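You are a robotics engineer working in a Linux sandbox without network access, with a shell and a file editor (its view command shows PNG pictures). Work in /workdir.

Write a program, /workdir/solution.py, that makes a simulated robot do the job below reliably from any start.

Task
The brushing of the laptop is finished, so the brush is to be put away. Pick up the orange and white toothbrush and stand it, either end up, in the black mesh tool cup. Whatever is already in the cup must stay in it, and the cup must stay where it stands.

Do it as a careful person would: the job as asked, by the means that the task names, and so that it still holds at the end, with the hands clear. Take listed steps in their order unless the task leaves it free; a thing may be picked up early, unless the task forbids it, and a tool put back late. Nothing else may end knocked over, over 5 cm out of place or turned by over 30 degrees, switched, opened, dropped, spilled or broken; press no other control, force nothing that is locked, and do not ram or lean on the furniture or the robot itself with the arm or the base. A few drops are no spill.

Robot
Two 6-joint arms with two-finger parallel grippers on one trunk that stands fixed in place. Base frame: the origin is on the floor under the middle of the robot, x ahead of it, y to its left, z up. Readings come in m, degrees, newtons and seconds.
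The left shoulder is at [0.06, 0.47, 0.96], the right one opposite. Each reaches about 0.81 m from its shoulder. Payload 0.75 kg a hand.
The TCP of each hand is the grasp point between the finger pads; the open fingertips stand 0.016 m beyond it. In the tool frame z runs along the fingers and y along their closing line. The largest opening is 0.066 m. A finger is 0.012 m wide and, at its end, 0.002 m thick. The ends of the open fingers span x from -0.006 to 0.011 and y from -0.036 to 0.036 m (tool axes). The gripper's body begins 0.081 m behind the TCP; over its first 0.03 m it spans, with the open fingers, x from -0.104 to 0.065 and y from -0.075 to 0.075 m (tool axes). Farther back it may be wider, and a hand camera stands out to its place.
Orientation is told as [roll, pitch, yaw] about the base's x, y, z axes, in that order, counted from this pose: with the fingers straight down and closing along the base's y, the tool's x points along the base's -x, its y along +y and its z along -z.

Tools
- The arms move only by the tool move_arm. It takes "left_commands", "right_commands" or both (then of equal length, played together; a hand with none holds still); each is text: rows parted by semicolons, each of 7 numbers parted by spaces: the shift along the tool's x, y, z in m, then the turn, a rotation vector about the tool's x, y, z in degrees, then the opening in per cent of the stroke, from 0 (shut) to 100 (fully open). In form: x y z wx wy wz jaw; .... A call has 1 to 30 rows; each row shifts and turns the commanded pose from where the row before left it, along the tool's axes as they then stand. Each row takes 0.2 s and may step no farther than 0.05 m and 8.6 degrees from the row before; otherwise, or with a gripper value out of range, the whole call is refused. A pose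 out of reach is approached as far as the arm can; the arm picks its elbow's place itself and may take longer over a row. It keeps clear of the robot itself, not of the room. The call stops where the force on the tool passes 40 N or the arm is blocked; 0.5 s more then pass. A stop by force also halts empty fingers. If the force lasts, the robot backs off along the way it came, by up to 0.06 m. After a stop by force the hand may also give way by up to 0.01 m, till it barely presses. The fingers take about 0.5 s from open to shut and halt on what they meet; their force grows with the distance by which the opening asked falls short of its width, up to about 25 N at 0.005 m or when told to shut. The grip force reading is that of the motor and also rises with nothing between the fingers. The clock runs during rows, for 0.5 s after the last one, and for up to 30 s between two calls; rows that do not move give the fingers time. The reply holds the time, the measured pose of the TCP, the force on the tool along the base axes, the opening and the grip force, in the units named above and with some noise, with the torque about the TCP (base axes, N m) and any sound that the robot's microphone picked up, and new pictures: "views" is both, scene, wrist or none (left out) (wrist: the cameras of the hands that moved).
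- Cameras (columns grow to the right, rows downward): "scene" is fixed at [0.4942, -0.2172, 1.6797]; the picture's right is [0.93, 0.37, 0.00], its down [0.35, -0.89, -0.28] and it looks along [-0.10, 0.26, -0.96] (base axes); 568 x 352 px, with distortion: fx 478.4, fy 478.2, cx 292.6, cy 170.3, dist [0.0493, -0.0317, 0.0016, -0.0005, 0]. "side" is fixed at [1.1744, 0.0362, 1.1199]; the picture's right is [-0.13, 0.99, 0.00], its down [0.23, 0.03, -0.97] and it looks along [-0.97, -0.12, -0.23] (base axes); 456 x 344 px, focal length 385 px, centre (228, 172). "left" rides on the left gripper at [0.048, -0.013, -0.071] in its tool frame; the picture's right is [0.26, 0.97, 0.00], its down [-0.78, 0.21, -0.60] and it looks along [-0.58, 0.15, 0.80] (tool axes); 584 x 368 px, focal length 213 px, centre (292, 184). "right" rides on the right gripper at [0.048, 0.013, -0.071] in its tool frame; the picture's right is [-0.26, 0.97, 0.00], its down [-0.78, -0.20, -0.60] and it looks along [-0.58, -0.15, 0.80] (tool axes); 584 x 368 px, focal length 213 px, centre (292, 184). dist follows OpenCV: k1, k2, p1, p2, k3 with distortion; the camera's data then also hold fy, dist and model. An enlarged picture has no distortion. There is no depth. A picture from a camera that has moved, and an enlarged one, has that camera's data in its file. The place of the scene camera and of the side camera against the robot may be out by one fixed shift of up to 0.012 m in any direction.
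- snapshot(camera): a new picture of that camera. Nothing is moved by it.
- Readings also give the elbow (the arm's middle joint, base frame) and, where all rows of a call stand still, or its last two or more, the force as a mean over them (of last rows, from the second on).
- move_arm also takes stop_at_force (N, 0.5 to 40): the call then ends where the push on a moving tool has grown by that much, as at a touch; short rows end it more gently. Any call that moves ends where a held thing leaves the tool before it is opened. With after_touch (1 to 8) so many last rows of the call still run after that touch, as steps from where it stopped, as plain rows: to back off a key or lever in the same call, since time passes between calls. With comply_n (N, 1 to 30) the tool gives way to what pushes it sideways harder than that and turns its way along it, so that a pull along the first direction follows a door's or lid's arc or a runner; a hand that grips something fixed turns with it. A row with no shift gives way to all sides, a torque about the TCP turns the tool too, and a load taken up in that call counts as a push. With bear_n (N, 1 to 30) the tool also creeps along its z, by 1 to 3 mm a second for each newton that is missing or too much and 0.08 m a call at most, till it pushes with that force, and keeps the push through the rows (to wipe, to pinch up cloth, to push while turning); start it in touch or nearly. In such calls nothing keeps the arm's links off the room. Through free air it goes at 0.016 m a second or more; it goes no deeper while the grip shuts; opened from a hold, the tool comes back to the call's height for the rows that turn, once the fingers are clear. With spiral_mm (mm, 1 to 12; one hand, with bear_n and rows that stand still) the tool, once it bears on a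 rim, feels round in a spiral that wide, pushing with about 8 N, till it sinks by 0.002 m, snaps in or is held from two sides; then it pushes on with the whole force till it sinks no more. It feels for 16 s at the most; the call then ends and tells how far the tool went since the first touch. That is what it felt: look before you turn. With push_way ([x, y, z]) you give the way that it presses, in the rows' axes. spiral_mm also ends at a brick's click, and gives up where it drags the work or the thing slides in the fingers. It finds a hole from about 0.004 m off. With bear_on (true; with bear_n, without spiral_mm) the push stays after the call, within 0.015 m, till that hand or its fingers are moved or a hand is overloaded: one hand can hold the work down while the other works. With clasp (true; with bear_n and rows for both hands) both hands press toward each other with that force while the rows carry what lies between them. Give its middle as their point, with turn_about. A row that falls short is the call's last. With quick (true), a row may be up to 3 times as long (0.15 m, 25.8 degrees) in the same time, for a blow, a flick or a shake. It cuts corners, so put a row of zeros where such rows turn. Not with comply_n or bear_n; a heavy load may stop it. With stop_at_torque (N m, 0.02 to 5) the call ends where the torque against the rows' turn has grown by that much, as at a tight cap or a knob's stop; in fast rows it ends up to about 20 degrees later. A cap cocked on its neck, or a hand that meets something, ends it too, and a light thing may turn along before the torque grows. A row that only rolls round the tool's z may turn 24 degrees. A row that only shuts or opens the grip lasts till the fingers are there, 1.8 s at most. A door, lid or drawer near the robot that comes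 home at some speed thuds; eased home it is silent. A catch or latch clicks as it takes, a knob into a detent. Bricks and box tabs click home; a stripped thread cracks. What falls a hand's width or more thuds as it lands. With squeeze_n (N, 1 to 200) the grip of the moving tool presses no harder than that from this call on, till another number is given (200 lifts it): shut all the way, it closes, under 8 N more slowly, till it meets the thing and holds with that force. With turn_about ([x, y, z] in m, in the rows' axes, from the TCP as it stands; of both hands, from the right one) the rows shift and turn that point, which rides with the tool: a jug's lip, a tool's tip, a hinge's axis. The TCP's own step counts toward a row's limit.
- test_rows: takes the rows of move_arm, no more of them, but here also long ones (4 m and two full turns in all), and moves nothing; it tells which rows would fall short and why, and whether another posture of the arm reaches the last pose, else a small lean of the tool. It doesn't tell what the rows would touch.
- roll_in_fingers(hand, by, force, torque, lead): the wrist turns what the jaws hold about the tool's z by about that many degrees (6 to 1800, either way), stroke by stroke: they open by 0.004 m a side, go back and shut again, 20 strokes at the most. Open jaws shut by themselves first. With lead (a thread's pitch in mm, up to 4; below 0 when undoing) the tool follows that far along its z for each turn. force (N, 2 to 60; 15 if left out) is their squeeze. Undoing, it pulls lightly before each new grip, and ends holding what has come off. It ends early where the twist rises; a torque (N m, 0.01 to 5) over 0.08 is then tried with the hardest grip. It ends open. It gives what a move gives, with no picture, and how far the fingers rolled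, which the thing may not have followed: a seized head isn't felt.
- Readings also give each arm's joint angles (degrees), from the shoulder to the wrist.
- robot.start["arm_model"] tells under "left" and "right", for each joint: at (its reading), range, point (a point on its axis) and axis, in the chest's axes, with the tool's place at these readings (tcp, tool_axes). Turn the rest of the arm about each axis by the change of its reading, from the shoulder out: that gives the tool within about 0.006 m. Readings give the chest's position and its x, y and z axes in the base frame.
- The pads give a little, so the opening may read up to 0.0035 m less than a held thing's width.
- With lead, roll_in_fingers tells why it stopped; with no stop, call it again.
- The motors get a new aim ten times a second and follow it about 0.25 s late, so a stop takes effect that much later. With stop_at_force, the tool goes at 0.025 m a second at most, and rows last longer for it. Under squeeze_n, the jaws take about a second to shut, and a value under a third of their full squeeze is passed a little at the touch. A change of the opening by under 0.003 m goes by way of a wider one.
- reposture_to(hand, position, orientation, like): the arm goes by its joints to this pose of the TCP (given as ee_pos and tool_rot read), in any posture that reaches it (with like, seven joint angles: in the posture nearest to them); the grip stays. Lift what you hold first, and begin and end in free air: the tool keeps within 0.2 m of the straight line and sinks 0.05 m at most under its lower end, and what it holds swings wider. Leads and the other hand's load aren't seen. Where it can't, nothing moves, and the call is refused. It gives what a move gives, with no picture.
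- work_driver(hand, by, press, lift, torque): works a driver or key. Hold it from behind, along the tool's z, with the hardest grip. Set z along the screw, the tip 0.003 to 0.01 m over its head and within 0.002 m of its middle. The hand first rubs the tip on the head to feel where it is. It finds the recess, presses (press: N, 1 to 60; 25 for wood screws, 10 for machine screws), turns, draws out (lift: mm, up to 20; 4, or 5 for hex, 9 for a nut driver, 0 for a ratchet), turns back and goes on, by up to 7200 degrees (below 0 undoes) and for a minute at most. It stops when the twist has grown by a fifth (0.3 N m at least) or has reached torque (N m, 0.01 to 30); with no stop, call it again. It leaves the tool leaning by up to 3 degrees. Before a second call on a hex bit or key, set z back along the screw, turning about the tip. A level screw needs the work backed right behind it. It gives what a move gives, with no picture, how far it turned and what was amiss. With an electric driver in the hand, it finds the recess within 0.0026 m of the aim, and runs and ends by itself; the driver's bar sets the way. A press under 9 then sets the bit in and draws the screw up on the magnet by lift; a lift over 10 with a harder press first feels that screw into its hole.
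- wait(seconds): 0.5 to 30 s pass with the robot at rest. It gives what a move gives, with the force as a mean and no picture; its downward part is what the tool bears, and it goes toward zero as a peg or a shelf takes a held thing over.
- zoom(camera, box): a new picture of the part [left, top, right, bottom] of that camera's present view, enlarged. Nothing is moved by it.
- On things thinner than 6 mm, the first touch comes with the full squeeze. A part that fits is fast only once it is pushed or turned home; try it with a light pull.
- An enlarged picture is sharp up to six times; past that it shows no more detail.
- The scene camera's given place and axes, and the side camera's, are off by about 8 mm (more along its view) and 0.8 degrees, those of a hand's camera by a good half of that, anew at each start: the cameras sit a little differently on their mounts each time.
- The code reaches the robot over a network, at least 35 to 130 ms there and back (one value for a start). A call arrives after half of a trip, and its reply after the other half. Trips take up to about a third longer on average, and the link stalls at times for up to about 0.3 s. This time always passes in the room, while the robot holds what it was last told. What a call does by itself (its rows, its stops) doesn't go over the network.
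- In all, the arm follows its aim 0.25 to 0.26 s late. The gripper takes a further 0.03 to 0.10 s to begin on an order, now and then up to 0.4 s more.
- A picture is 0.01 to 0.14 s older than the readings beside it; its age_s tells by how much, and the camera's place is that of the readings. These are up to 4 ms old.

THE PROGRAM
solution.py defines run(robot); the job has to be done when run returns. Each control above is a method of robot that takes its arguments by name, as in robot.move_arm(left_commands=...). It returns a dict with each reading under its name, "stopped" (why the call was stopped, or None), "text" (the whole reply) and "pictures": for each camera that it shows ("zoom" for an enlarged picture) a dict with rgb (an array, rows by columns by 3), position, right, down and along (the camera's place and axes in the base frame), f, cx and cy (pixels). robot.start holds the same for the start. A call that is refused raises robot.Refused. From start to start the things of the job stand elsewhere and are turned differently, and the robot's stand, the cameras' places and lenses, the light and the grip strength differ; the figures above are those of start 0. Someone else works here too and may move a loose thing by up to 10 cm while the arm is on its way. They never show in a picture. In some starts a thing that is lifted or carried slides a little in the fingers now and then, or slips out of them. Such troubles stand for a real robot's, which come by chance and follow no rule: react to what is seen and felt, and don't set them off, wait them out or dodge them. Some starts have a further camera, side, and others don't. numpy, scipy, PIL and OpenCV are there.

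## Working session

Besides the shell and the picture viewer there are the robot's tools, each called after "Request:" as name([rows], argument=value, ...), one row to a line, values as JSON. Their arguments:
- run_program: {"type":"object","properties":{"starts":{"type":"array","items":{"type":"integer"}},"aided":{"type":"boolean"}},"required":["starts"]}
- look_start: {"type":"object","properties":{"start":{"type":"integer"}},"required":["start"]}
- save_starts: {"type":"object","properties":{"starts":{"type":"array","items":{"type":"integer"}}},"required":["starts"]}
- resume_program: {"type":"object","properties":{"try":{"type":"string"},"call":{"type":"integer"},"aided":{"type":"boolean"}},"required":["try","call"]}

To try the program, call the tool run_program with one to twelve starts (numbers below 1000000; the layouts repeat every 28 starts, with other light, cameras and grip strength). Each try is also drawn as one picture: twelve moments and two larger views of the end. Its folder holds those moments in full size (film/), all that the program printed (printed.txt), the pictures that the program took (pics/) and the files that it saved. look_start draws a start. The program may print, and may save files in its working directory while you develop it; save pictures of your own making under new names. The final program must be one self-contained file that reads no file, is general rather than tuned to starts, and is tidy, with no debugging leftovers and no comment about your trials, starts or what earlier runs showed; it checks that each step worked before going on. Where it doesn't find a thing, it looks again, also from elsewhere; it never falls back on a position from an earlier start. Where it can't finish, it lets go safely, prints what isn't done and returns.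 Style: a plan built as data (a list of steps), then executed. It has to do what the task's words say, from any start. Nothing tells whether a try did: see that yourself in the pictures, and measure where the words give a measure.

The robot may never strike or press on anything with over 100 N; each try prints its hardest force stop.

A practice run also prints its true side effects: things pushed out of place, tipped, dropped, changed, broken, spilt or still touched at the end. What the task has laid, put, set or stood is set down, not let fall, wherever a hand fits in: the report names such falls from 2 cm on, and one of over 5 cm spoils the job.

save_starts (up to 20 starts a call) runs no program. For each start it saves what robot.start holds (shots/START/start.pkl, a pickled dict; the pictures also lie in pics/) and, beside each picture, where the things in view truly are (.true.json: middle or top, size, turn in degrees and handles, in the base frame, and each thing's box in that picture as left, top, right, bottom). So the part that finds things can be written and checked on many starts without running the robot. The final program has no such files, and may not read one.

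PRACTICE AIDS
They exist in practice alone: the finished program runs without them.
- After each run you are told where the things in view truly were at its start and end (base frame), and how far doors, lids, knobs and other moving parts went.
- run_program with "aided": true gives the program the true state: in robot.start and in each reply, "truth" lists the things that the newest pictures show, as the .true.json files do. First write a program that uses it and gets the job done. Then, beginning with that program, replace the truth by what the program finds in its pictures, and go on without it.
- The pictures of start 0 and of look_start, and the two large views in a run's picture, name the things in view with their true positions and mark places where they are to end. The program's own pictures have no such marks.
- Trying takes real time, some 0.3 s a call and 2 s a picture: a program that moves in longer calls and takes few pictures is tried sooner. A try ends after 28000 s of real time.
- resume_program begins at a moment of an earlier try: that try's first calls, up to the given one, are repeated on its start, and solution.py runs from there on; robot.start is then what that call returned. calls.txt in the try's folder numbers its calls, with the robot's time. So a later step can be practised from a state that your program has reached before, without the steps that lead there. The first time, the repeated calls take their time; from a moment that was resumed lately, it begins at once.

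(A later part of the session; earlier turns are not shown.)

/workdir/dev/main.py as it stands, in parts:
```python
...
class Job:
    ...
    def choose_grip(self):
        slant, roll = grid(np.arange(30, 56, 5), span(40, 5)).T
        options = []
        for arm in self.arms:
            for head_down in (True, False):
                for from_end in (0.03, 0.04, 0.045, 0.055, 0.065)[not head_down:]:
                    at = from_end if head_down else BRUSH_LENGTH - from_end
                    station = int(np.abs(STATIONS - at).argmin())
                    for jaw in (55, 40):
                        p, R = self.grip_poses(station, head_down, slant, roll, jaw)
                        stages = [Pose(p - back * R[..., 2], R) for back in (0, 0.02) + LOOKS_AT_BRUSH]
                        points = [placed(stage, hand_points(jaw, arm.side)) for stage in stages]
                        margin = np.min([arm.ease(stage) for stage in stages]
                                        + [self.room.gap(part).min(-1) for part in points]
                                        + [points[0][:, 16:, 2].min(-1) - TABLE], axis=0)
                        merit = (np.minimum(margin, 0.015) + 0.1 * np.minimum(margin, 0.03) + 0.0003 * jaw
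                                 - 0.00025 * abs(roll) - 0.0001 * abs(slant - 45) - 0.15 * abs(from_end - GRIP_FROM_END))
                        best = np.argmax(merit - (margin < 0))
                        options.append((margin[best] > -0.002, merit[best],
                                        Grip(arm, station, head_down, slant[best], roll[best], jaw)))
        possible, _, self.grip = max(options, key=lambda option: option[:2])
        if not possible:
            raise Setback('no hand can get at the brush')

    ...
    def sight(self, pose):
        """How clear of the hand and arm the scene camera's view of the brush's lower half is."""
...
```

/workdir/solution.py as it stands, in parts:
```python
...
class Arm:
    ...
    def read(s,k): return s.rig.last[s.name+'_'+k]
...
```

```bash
            spot = placed(pose, part[None])
            gaps += [segment_distance(hand, spot, eye).min(-1) - 0.014,
                     segment_distance(links, spot, eye).min(-1) - 0.05]
        return np.min(gaps, axis=0)

    def choose_posture(self):
        """Choose the tool's turn for entering the cup; return a place from which the tip can be seen."""
        self.way = self.room.free_way()
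        final = unit(UP + np.tan(np.radians(LEAN)) * self.way)
        x, y, spins = grid(span(0.36, 0.12), span(0.36, 0.12), np.arange(0, 360, 10)).T
        axes = unit(final + np.c_[x, y, 0 * x])
        R = self.hanging(axes, spins)
        entry = [self.tip_at(self.room.in_cup(ENTRY_OFFSET * self.way, h), R) for h in (HOVER,) + LOOKS_AT_TIP]
        margin = np.min([self.margin(pose) for pose in entry], axis=0)
        merit = np.minimum(margin, 0.012) * 3 + 0.1 * margin - 0.04 * norm(axes - final) - (margin < 0.002)
        near = np.argsort(-merit)[:200]
        R, merit, options = R[near], merit[near], []
        for aside in grid(span(0.12, 0.06), span(0.12, 0.06), [0]):
            place = self.room.in_cup(ENTRY_OFFSET * self.way + aside, HOVER)
            pose = self.tip_at(place, R)
            total = (merit + np.minimum(self.sight(pose), 0.025) - 0.015 * aside.any() - 0.03 * norm(aside)
                     - (self.margin(pose) < 0.002))
            options.append((total.max(), R[total.argmax()], place))
        total, self.posture, place = max(options, key=lambda option: option[0])
        if total < -0.5:
            raise Setback('the brush cannot be turned upright in this grip')
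        return place

    def sight_tip(self):
        """Correct the tip's place in the hand from the scene camera; tell whether it was seen."""
        pose = self.grip.arm.pose()
        pinch, tip = placed(pose, np.array([PINCH, self.tip])) + self.room.shift
        view = self.close_up((tip + pinch + self.room.cup + CUP_HEIGHT * UP) / 3, 0.14).ignore(self.room.sticks)
        self.check_cup(view)
        if self.sight(pose) < -0.005:
            return False
        seen_pinch, seen_tip, match = find_held_brush(view, pinch, tip, self.grip.head_down)
        if match < 0.35:
            return False
        self.room.shift = self.room.shift + seen_pinch - pinch
        self.tip = PINCH + pose.R.T @ (seen_tip - seen_pinch)
        return self.sight(pose) > 0

    def bring_tip(self, place, R, step):
        arm = self.grip.arm
        arm.line(self.tip_at(place, R), step)
        arm.settle(self.tip, place, 0.004)

    # The steps.

    def clear_view(self):
        if self.holding():
            self.lay_back()
        for arm in self.arms:
            self.park(arm)

    def survey(self):
        view = self.overview()
        if not (self.spot_cup(view) or any(map(self.spot_cup, self.other_views()))):
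            raise Setback('the cup is not to be seen')
        if self.picked_at is not None and self.brush_stands():
            self.done = True
            return
        if not (self.spot_brush(view) or any(map(self.spot_brush, self.other_views()))):
            raise Setback('the brush is not to be seen')
        self.room.map_clutter(view, self.brush + np.r_[self.room.shift, 0])

    def approach(self):
        self.choose_grip()
        arm, (p, R) = self.grip.arm, self.grip_poses(*self.grip[1:])
        arm.jaw = self.grip.jaw
        self.travel(arm, Pose(p - LOOKS_AT_BRUSH[0] * R[:, 2], R))

    def centre(self):
        arm = self.grip.arm
        for number, back in enumerate(LOOKS_AT_BRUSH):
            p, R = self.grip_poses(*self.grip[1:])
            if number:
                arm.line(Pose(p - back * R[:, 2], R), 0.01)
            self.brush, match = track_lying_brush(arm.look(p), self.brush, arm.pose().p, 0.02 if number else 0.04)
            if match < 0.35:
                raise Setback('the brush is no longer where it was')
            if self.brush_in_scene is not None:
                self.room.shift = (lying(self.brush_in_scene) - lying(self.brush))[self.grip.station]
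            if number == 0:
                self.check_cup(self.close_up(self.room.cup + 0.05 * UP, 0.18))
            if norm(self.room.shift) > 0.045:
                self.room.shift = np.zeros(3)
                raise Setback('the brush has been moved')

    def pinch(self):
        arm, (p, R) = self.grip.arm, self.grip_poses(*self.grip[1:])
        arm.line(Pose(p + 0.022 * UP, R), 0.008)
        arm.settle(PINCH, p + R @ PINCH, 0.003)
        if arm.creep(PINCH, p + R @ PINCH, 0.025) > 0.015:
            raise Setback('the fingers met something above the table')
        if abs(self.grip.roll) > 5:
            arm.set_jaw(28)
            arm.creep(PINCH, p + R @ PINCH, 0.03)
        arm.shift(-0.003 * R[:, 2] + 0.005 * UP)
        arm.set_jaw(0)
        if not arm.pinching():
            raise Setback('the fingers have shut on nothing')
        self.picked_at, line = arm.pose(), lying(self.brush)
        held = line[norm(level(line - placed(self.picked_at, PINCH[None]))).argmin()]
        rest = line[-1 if self.grip.head_down else 0] - held
        self.tip, self.posture = PINCH + self.picked_at.R.T @ (rest + 0.005 * unit(rest)), None

    def lift(self):
        self.grip.arm.shift(0.06 * UP, 0.012)

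    def refind_cup(self):
        """With the brush in hand, draw aside and look at the cup and its contents again."""
        arm = self.grip.arm
        self.pull_out()
        p, R = arm.pose()
        for aside in (0, 0.08, 0.16):
            if aside:
                self.travel(arm, Pose(level(p + aside * unit(arm.shoulder - p)) + (TABLE + 0.32) * UP, R))
                if self.spot_cup(self.overview()):
                    return
            elif self.posture is None:
                return
        raise Setback('the cup is not to be seen')

    def carry(self):
        arm = self.grip.arm
        for _ in range(4):
            place = self.choose_posture()
            self.travel(arm, self.tip_at(place, self.posture))
            if self.sight_tip() and angle_between(arm.pose().R, self.posture) < 5:
                pose = self.tip_at(self.room.in_cup(ENTRY_OFFSET * self.way, LOOKS_AT_TIP[-1]), self.posture)
                if self.margin(pose) > 0.004:
                    return
        raise Setback('the tip of the brush is not to be seen')

    def enter(self):
        arm = self.grip.arm
        for height in (HOVER,) + LOOKS_AT_TIP:
            place = self.room.in_cup(ENTRY_OFFSET * self.way, height)
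            if height == HOVER:
                arm.shift(level(place - placed(arm.pose(), self.tip[None])[0]))
                continue
            for _ in range(3):
                self.bring_tip(place, self.posture, 0.008)
                seen = self.sight_tip()
                place = self.room.in_cup(ENTRY_OFFSET * self.way, height)
                miss = norm(level(placed(arm.pose(), self.tip[None])[0] - place))
                if not seen or miss < 0.007 or height < CUP_HEIGHT:
                    break
            if miss > 0.02:
                raise Setback('the tip is not over the free part of the cup')

    def set_down(self):
        arm = self.grip.arm
        lean, spins = grid([LEAN - 6, LEAN, LEAN + 4], np.arange(0, 360, 5)).T
        R = self.hanging(unit(UP + np.tan(np.radians(lean))[:, None] * self.way), spins)
        foot = self.room.in_cup(0, 0.003)
        margin = np.minimum(self.margin(self.tip_at(foot + 0.01 * UP, R)), 0.015)
        merit = margin - 0.0002 * angle_between(R, self.posture) - 0.0008 * abs(lean - LEAN)
        self.posture = R[merit.argmax()]
        self.bring_tip(foot + 0.03 * UP, self.posture, 0.008)
        if arm.creep(self.tip, foot, 0.035) > 0.035:
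            raise Setback('the brush has caught on something above the floor of the cup')

    def release(self):
        self.grip.arm.shift(0.004 * UP)
        self.grip.arm.set_jaw(50)
        self.park(self.grip.arm)

    def confirm(self):
        self.done = self.brush_stands()
        if not self.done:
            raise Setback('the brush is not seen to stand in the cup')


# Each step checks its own outcome. If that fails with the brush still in hand, the plan goes on
# from the step named last; otherwise it begins anew.
PLAN = [
    Step('clear the view', Job.clear_view, 'clear the view'),
    Step('find the cup and the brush', Job.survey, 'clear the view'),
    Step('reach for the brush', Job.approach, 'clear the view'),
    Step('centre the fingers on it', Job.centre, 'clear the view'),
    Step('pinch it', Job.pinch, 'clear the view'),
    Step('lift it', Job.lift, 'clear the view'),
    Step('look at the cup again', Job.refind_cup, 'clear the view'),
    Step('turn the brush upright', Job.carry, 'look at the cup again'),
    Step('guide its tip into the cup', Job.enter, 'look at the cup again'),
    Step('set it on the floor of the cup', Job.set_down, 'look at the cup again'),
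    Step('let go and draw back', Job.release, 'clear the view'),
    Step('see that it stands', Job.confirm, 'clear the view'),
]


def run(robot):
    job, names = Job(robot), [step.name for step in PLAN]
    index, setbacks = 0, []
    while not job.done and len(setbacks) < MOST_SETBACKS:
        step = PLAN[index]
        try:
            step.action(job)
            index += 1
        except (Setback, robot.Refused) as trouble:
            print(f'Could not {step.name}: {trouble}.')
            setbacks.append(step.name)
            regrip = not job.holding() or setbacks.count(step.name) % 3 == 0
            index = 0 if regrip else names.index(step.retry)
    if job.done:
        print('The toothbrush stands in the cup.')
        return
    try:
        job.clear_view()
    except (Setback, robot.Refused) as trouble:
        print(f'Could not put the brush down and draw back: {trouble}.')
    print('Not done: the toothbrush was not seen to stand in the cup.')
E
cat > dev/hook.py <<'E'


_run = run
def run(robot):
    import pickle
    log = []
    class Spy:
        start = robot.start
        Refused = robot.Refused
        def __getattr__(self, name):
            def f(**kw):
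                try: r = getattr(robot, name)(**kw)
                except robot.Refused as e:
                    log.append((name, kw, str(e))); raise
                log.append((name, kw, r)); return r
            return f
    try: _run(Spy())
    finally: pickle.dump((robot.start, log), open('log.pkl', 'wb'))
E
cat > dev/plan40.py <<'E'
import sys,time,pickle,json; sys.path.insert(0,'/workdir/dev')
from main import *
import main
np.set_printoptions(precision=3,suppress=True,linewidth=200)
class Fake:
    def __init__(s,st): s.start=st
for s in [int(a) for a in sys.argv[1:]] or range(40):
    st=pickle.load(open(f'shots/{s}/start.pkl','rb')); j=Job(Fake(st)); v=j.scene
    T={t['name']:t for t in json.load(open(f'shots/{s}/pics/000_scene.true.json'))['things']}
    cup,_=find_cup(v,WORK_AREA,0.3); j.room.cup=cup
    j.room.sticks=[(cup+np.array(a),cup+np.array(b)) for a,b in(((0.034,0,0),(-0.049,-0.031,0.135)),((0.023,-0.027,0),(-0.005,0.048,0.118)))]
    j.brush,_=find_lying_brush(v,WORK_AREA,0.36)
    # laptop only, as the start picture has the grippers in it
    side=span(WORK_RADIUS,0.003); S=(WORK_AREA+grid(side,side,[0])).reshape(len(side),-1,3)-cup
    cl=(((S[...,0]>-0.055)&(S[...,1]>0.21))|(S[...,0]>0.18)).astype(np.uint8)
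    j.room.free=0.003*(cv2.distanceTransform(1-cl,cv2.DIST_L2,5)-cv2.distanceTransform(cl,cv2.DIST_L2,5))
    t0=time.time()
    try: j.choose_grip()
    except Setback as e: print(s,e); continue
    g=j.grip; P=j.grip_poses(*g[1:]); t1=time.time()
    gap=j.room.gap(placed(P,hand_points(g.jaw,g.arm.side))).min()
    line=lying(j.brush); rest=line[-1 if g.head_down else 0]-line[g.station]; j.tip=PINCH+P.R.T@(rest+0.005*unit(rest))
    try: place=j.choose_posture()
    except Setback as e: print(s,e); continue
    po=j.tip_at(place,j.posture); ax=j.posture@unit(PINCH-j.tip)
    sg=[j.sight(j.tip_at(j.room.in_cup(ENTRY_OFFSET*j.way,h),j.posture)) for h in LOOKS_AT_TIP]
    print(s,g.arm.name[0],*g[1:],'gap %.3f ease %.3f'%(gap,g.arm.ease(P)),'| way %.0f'%np.degrees(np.arctan2(j.way[1],j.way[0])),'aside',(place-j.room.in_cup(ENTRY_OFFSET*j.way,HOVER))[:2],'ax',ax[:2].round(2),'sight %.3f'%j.sight(po),np.array(sg),'m %.3f'%j.margin(po),'%.1f %.1f'%(t1-t0,time.time()-t1))
E
python3 dev/plan40.py
```

```text
0 l 8 True 35.0 -20.0 55 gap 0.015 ease 0.020 | way 155 aside [0. 0.] ax [-0.31  0.21] sight 0.024 [0.024 0.023] m 0.024 0.4 0.3
1 l 8 True 45.0 0.0 55 gap 0.038 ease 0.055 | way 155 aside [0. 0.] ax [-0.31  0.09] sight 0.033 [0.032 0.03 ] m 0.031 0.4 0.3
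2 l 8 True 45.0 0.0 55 gap 0.050 ease 0.055 | way 155 aside [0. 0.] ax [0.03 0.42] sight 0.020 [0.02 0.02] m 0.016 0.4 0.3
3 r 28 False 45.0 0.0 55 gap 0.030 ease 0.035 | way 155 aside [0. 0.] ax [-0.31  0.09] sight 0.024 [0.023 0.022] m 0.051 0.4 0.3
4 r 24 False 40.0 30.0 55 gap 0.015 ease 0.023 | way 155 aside [0. 0.] ax [-0.41  0.09] sight 0.020 [0.02  0.019] m 0.051 0.4 0.3
5 l 28 False 45.0 0.0 55 gap 0.041 ease 0.031 | way 155 aside [0. 0.] ax [-0.31  0.09] sight 0.032 [0.031 0.03 ] m 0.031 0.4 0.3
6 r 7 True 45.0 -20.0 55 gap 0.015 ease 0.048 | way 155 aside [0. 0.] ax [-0.41  0.09] sight 0.025 [0.025 0.025] m 0.051 0.4 0.3
7 l 8 True 45.0 0.0 55 gap 0.029 ease 0.048 | way 155 aside [0. 0.] ax [-0.31  0.21] sight 0.025 [0.025 0.024] m 0.047 0.4 0.3
8 l 8 True 45.0 0.0 55 gap 0.048 ease 0.041 | way 155 aside [0. 0.] ax [-0.31  0.09] sight 0.027 [0.026 0.025] m 0.043 0.4 0.3
9 r 8 True 50.0 0.0 55 gap 0.019 ease 0.038 | way 155 aside [0. 0.] ax [-0.31  0.09] sight 0.027 [0.026 0.025] m 0.051 0.4 0.3
10 l 28 False 45.0 0.0 40 gap 0.012 ease 0.061 | way 155 aside [0. 0.] ax [-0.31  0.09] sight 0.027 [0.026 0.025] m 0.026 0.4 0.3
11 l 28 False 45.0 0.0 55 gap 0.059 ease 0.062 | way 155 aside [0. 0.] ax [-0.31  0.09] sight 0.024 [0.024 0.023] m 0.021 0.4 0.3
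12 r 28 False 50.0 0.0 55 gap 0.016 ease 0.052 | way 155 aside [0. 0.] ax [-0.31  0.21] sight 0.025 [0.025 0.024] m 0.051 0.4 0.3
13 r 8 True 45.0 0.0 55 gap 0.041 ease 0.064 | way 155 aside [0. 0.] ax [-0.32 -0.02] sight 0.026 [0.025 0.024] m 0.051 0.4 0.3
14 r 8 True 45.0 0.0 55 gap 0.019 ease 0.055 | way 155 aside [0. 0.] ax [-0.41  0.09] sight 0.026 [0.026 0.026] m 0.051 0.4 0.3
15 l 7 True 45.0 -20.0 55 gap 0.015 ease 0.025 | way 155 aside [0. 0.] ax [-0.31  0.09] sight 0.029 [0.029 0.028] m 0.018 0.4 0.3
16 l 5 True 35.0 -20.0 55 gap 0.015 ease 0.014 | way 155 aside [0. 0.] ax [-0.31  0.09] sight 0.025 [0.024 0.023] m 0.047 0.4 0.3
17 r 5 True 50.0 0.0 55 gap 0.015 ease 0.052 | way 155 aside [0. 0.] ax [-0.2  0.1] sight 0.023 [0.022 0.021] m 0.051 0.4 0.3
18 r 28 False 45.0 0.0 55 gap 0.026 ease 0.031 | way 155 aside [0. 0.] ax [-0.2  0.1] sight 0.022 [0.021 0.018] m 0.051 0.4 0.3
19 r 8 True 45.0 0.0 55 gap 0.025 ease 0.033 | way 155 aside [0. 0.] ax [-0.41  0.2 ] sight 0.026 [0.026 0.026] m 0.045 0.4 0.3
20 l 28 False 45.0 0.0 55 gap 0.019 ease 0.049 | way 155 aside [0. 0.] ax [-0.31  0.09] sight 0.026 [0.025 0.024] m 0.032 0.4 0.3
21 l 8 True 45.0 0.0 55 gap 0.019 ease 0.027 | way 155 aside [0. 0.] ax [-0.41  0.2 ] sight 0.026 [0.026 0.026] m 0.051 0.4 0.3
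22 l 28 False 45.0 -5.0 55 gap 0.040 ease 0.019 | way 155 aside [0. 0.] ax [-0.5   0.08] sight 0.025 [0.025 0.025] m 0.026 0.4 0.3
23 r 8 True 45.0 0.0 55 gap 0.029 ease 0.029 | way 155 aside [0. 0.] ax [-0.41  0.2 ] sight 0.026 [0.026 0.026] m 0.051 0.4 0.3
24 l 28 False 35.0 0.0 55 gap 0.015 ease 0.018 | way 155 aside [0. 0.] ax [-0.41 -0.02] sight 0.023 [0.022 0.022] m 0.015 0.4 0.3
25 r 5 True 50.0 0.0 55 gap 0.016 ease 0.055 | way 155 aside [0. 0.] ax [-0.41 -0.02] sight 0.025 [0.025 0.025] m 0.051 0.4 0.3
26 r 5 True 45.0 0.0 55 gap 0.015 ease 0.044 | way 155 aside [0. 0.] ax [-0.31  0.21] sight 0.024 [0.024 0.023] m 0.030 0.4 0.3
27 l 28 False 45.0 0.0 55 gap 0.009 ease 0.040 | way 155 aside [0. 0.] ax [-0.41  0.2 ] sight 0.025 [0.025 0.025] m 0.025 0.4 0.3
28 r 29 False 50.0 -10.0 55 gap 0.017 ease 0.018 | way 155 aside [0. 0.] ax [-0.31  0.09] sight 0.025 [0.024 0.024] m 0.051 0.4 0.3
29 l 8 True 45.0 0.0 55 gap 0.034 ease 0.057 | way 155 aside [0. 0.] ax [-0.2  0.1] sight 0.022 [0.022 0.02 ] m 0.015 0.4 0.3
30 l 8 True 45.0 0.0 55 gap 0.046 ease 0.050 | way 155 aside [0. 0.] ax [-0.41  0.09] sight 0.028 [0.028 0.027] m 0.043 0.4 0.3
31 r 28 False 45.0 0.0 55 gap 0.030 ease 0.041 | way 155 aside [0. 0.] ax [-0.31  0.09] sight 0.026 [0.025 0.024] m 0.051 0.4 0.3
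32 r 24 False 35.0 30.0 55 gap 0.015 ease 0.027 | way 155 aside [0. 0.] ax [-0.31  0.09] sight 0.026 [0.025 0.024] m 0.051 0.4 0.3
33 r 28 False 45.0 0.0 55 gap 0.038 ease 0.052 | way 155 aside [0. 0.] ax [-0.31  0.21] sight 0.026 [0.026 0.025] m 0.036 0.4 0.3
34 r 8 True 40.0 -25.0 55 gap 0.017 ease 0.030 | way 155 aside [0. 0.] ax [-0.31  0.09] sight 0.028 [0.027 0.026] m 0.051 0.4 0.3
35 l 8 True 45.0 0.0 55 gap 0.032 ease 0.037 | way 155 aside [0. 0.] ax [-0.31  0.09] sight 0.026 [0.025 0.024] m 0.017 0.4 0.3
36 l 8 True 45.0 0.0 55 gap 0.045 ease 0.042 | way 155 aside [0. 0.] ax [-0.41  0.09] sight 0.026 [0.025 0.025] m 0.033 0.4 0.3
37 r 8 True 45.0 0.0 55 gap 0.015 ease 0.036 | way 155 aside [0. 0.] ax [-0.31  0.09] sight 0.024 [0.023 0.023] m 0.051 0.4 0.3
38 l 28 False 45.0 0.0 40 gap 0.015 ease 0.056 | way 155 aside [0. 0.] ax [-0.41  0.09] sight 0.026 [0.026 0.025] m 0.020 0.4 0.3
39 l 8 True 45.0 0.0 55 gap 0.043 ease 0.052 | way 155 aside [0. 0.] ax [-0.31  0.09] sight 0.026 [0.025 0.024] m 0.022 0.4 0.3
```

```bash
cd /workdir; python3 - <<'E'
s=open('dev/main.py').read()
s=s.replace("- 0.00025 * abs(roll) -","- 0.000016 * roll ** 2 -").replace("np.minimum(self.sight(pose), 0.025)","np.minimum(self.sight(pose), 0.021)")
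open('dev/main.py','w').write(s)
E
python3 dev/plan40.py 0 4 6 15 16 32 34 | cut -c1-150; cat dev/main.py dev/hook.py > solution.py
```

```text
0 l 8 True 35.0 -20.0 55 gap 0.015 ease 0.020 | way 155 aside [0. 0.] ax [-0.2   0.21] sight 0.020 [0.019 0.018] m 0.043 0.4 0.3
4 l 24 False 35.0 15.0 55 gap 0.009 ease 0.026 | way 155 aside [0. 0.] ax [-0.41  0.2 ] sight 0.021 [0.02 0.02] m 0.022 0.4 0.3
6 r 7 True 45.0 -20.0 55 gap 0.015 ease 0.048 | way 155 aside [0. 0.] ax [-0.31  0.21] sight 0.021 [0.021 0.021] m 0.051 0.4 0.3
15 l 5 True 50.0 -15.0 55 gap 0.014 ease 0.016 | way 155 aside [0. 0.] ax [-0.31  0.09] sight 0.034 [0.033 0.032] m 0.019 0.4 0.3
16 l 5 True 35.0 -20.0 55 gap 0.015 ease 0.014 | way 155 aside [0. 0.] ax [-0.2  0.1] sight 0.017 [0.016 0.014] m 0.016 0.4 0.3
32 l 28 False 35.0 10.0 55 gap 0.003 ease 0.039 | way 155 aside [0. 0.] ax [-0.2  0.1] sight 0.021 [0.02  0.018] m 0.020 0.4 0.3
34 r 7 True 45.0 -20.0 55 gap 0.014 ease 0.042 | way 155 aside [0. 0.] ax [-0.2  0.1] sight 0.021 [0.02  0.019] m 0.022 0.4 0.3
```

Request:
run_program(starts=[2,12], aided=true)

```text
start 2: the program ran to its end; ended at 89 s after 69 calls; force stops 0; side effects: none; picture: runs/007_start2/film.png
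truly, at the start (base frame, m): orange toothbrush middle [0.513, -0.031, 0.777], turned -22.0 degrees; mesh tool cup middle [0.53, -0.13, 0.82], turned -90.0 degrees; teal precision screwdriver middle [0.524, -0.146, 0.84], turned -98.0 degrees; grey precision screwdriver middle [0.54, -0.123, 0.83], turned -143.0 degrees; wad of old tape middle [0.519, -0.211, 0.775]; wad of old tape middle [0.5, -0.48, 0.775]; right arrow key middle [0.547, 0.106, 0.787], slid to -0.0 (shut 0.0, open 0.001); right click key middle [0.49, 0.227, 0.787], slid to -0.0 (shut 0.0, open 0.001); down arrow key middle [0.548, 0.126, 0.787], slid to -0.0 (shut 0.0, open 0.001); left arrow key middle [0.548, 0.146, 0.787], slid to -0.0 (shut 0.0, open 0.001); page down key middle [0.559, 0.105, 0.787], slid to -0.0 (shut 0.0, open 0.001); up arrow key middle [0.56, 0.125, 0.787], slid to -0.0 (shut 0.0, open 0.001); page up key middle [0.56, 0.146, 0.787], slid to -0.0 (shut 0.0, open 0.001); loose letter t keycap middle [0.665, -0.185, 0.771], turned -78.0 degrees; right ctrl key middle [0.558, 0.165, 0.787], slid to -0.0 (shut 0.0, open 0.001); right shift key middle [0.575, 0.119, 0.787], slid to -0.0 (shut 0.0, open 0.001)
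truly, at the end (base frame, m): orange toothbrush middle [0.507, -0.126, 0.852], turned -51.0 degrees; mesh tool cup middle [0.525, -0.134, 0.82], turned -89.0 degrees; teal precision screwdriver middle [0.52, -0.15, 0.839], turned -97.0 degrees; right click key middle [0.49, 0.227, 0.787], slid to -0.0 (shut 0.0, open 0.001); touchpad middle [0.518, 0.246, 0.787], slid to -0.0 (shut 0.0, open 0.001); wad of old tape middle [0.5, -0.48, 0.775]; grey precision screwdriver middle [0.537, -0.126, 0.831], turned -140.0 degrees; wad of old tape middle [0.519, -0.211, 0.775]; fn key middle [0.562, 0.329, 0.787], slid to -0.0 (shut 0.0, open 0.001); home key middle [0.562, 0.314, 0.787], slid to -0.0 (shut 0.0, open 0.001); left ctrl key middle [0.562, 0.348, 0.787], slid to -0.0 (shut 0.0, open 0.001); left alt key middle [0.561, 0.297, 0.787], slid to -0.0 (shut 0.0, open 0.001); row of bristles middle [0.529, -0.156, 0.797], turned to -0.0 degrees (shut -55.0, open 55.0); space key middle [0.56, 0.248, 0.787], slid to -0.0 (shut 0.0, open 0.001); row of bristles middle [0.531, -0.159, 0.792], turned to -0.0 degrees (shut -55.0, open 55.0); letter z key middle [0.579, 0.319, 0.787], slid to -0.0 (shut 0.0, open 0.001)
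truly, parts that move: right arrow key slides from 0 (shut) to 1 (open) mm: -0 at the start, -0 to -0 on the way, -0 at the end; right click key slides from 0 (shut) to 1 (open) mm: -0 at the start, -0 to -0 on the way, -0 at the end; down arrow key slides from 0 (shut) to 1 (open) mm: -0 at the start, -0 to -0 on the way, -0 at the end; left arrow key slides from 0 (shut) to 1 (open) mm: -0 at the start, -0 to -0 on the way, -0 at the end; page down key slides from 0 (shut) to 1 (open) mm: -0 at the start, -0 to -0 on the way, -0 at the end; up arrow key slides from 0 (shut) to 1 (open) mm: -0 at the start, -0 to -0 on the way, -0 at the end; page up key slides from 0 (shut) to 1 (open) mm: -0 at the start, -0 to -0 on the way, -0 at the end; right ctrl key slides from 0 (shut) to 1 (open) mm: -0 at the start, -0 to -0 on the way, -0 at the end
Could not guide its tip into the cup: the tip is not over the free part of the cup.
The toothbrush stands in the cup.

start 12: the program ran to its end; ended at 56 s after 42 calls; force stops 0; side effects: none; picture: runs/007_start12/film.png
truly, at the start (base frame, m): orange toothbrush middle [0.541, -0.005, 0.777], turned -160.0 degrees; mesh tool cup middle [0.53, -0.13, 0.82], turned -90.0 degrees; teal precision screwdriver middle [0.524, -0.146, 0.84], turned -98.0 degrees; grey precision screwdriver middle [0.54, -0.123, 0.83], turned -143.0 degrees; right arrow key middle [0.547, 0.106, 0.787], slid to -0.0 (shut 0.0, open 0.001); right click key middle [0.49, 0.227, 0.787], slid to -0.0 (shut 0.0, open 0.001); down arrow key middle [0.548, 0.126, 0.787], slid to -0.0 (shut 0.0, open 0.001); page down key middle [0.559, 0.105, 0.787], slid to -0.0 (shut 0.0, open 0.001); left arrow key middle [0.548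, 0.146, 0.787], slid to -0.0 (shut 0.0, open 0.001); up arrow key middle [0.56, 0.125, 0.787], slid to -0.0 (shut 0.0, open 0.001); page up key middle [0.56, 0.146, 0.787], slid to -0.0 (shut 0.0, open 0.001); right ctrl key middle [0.558, 0.165, 0.787], slid to -0.0 (shut 0.0, open 0.001); right shift key middle [0.575, 0.119, 0.787], slid to -0.0 (shut 0.0, open 0.001); menu key middle [0.559, 0.183, 0.787], slid to -0.0 (shut 0.0, open 0.001); touchpad middle [0.518, 0.246, 0.787], slid to -0.0 (shut 0.0, open 0.001); slash key middle [0.576, 0.153, 0.787], slid to -0.0 (shut 0.0, open 0.001)
truly, at the end (base frame, m): orange toothbrush middle [0.512, -0.133, 0.851], turned -150.0 degrees; mesh tool cup middle [0.53, -0.13, 0.82], turned -90.0 degrees; row of bristles middle [0.469, -0.16, 0.927], turned to 0.0 degrees (shut -55.0, open 55.0); row of bristles middle [0.47, -0.159, 0.925], turned to 0.0 degrees (shut -55.0, open 55.0); row of bristles middle [0.472, -0.158, 0.922], turned to 0.0 degrees (shut -55.0, open 55.0); row of bristles middle [0.473, -0.157, 0.92], turned to 0.0 degrees (shut -55.0, open 55.0); row of bristles middle [0.475, -0.156, 0.917], turned to 0.0 degrees (shut -55.0, open 55.0); row of bristles middle [0.476, -0.155, 0.915], turned to 0.0 degrees (shut -55.0, open 55.0); row of bristles middle [0.478, -0.155, 0.912], turned to 0.0 degrees (shut -55.0, open 55.0); row of bristles middle [0.479, -0.154, 0.91], turned to 0.0 degrees (shut -55.0, open 55.0); row of bristles middle [0.481, -0.153, 0.907], turned to 0.0 degrees (shut -55.0, open 55.0); teal precision screwdriver middle [0.524, -0.146, 0.84], turned -98.0 degrees; right click key middle [0.49, 0.227, 0.787], slid to -0.0 (shut 0.0, open 0.001); touchpad middle [0.518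, 0.246, 0.787], slid to -0.0 (shut 0.0, open 0.001); fn key middle [0.562, 0.329, 0.787], slid to -0.0 (shut 0.0, open 0.001); home key middle [0.562, 0.314, 0.787], slid to -0.0 (shut 0.0, open 0.001)
truly, parts that move: right arrow key slides from 0 (shut) to 1 (open) mm: -0 at the start, -0 to -0 on the way, -0 at the end; right click key slides from 0 (shut) to 1 (open) mm: -0 at the start, -0 to -0 on the way, -0 at the end; down arrow key slides from 0 (shut) to 1 (open) mm: -0 at the start, -0 to -0 on the way, -0 at the end; page down key slides from 0 (shut) to 1 (open) mm: -0 at the start, -0 to -0 on the way, -0 at the end; left arrow key slides from 0 (shut) to 1 (open) mm: -0 at the start, -0 to -0 on the way, -0 at the end; up arrow key slides from 0 (shut) to 1 (open) mm: -0 at the start, -0 to -0 on the way, -0 at the end; page up key slides from 0 (shut) to 1 (open) mm: -0 at the start, -0 to -0 on the way, -0 at the end; right ctrl key slides from 0 (shut) to 1 (open) mm: -0 at the start, -0 to -0 on the way, -0 at the end
The toothbrush stands in the cup.
```

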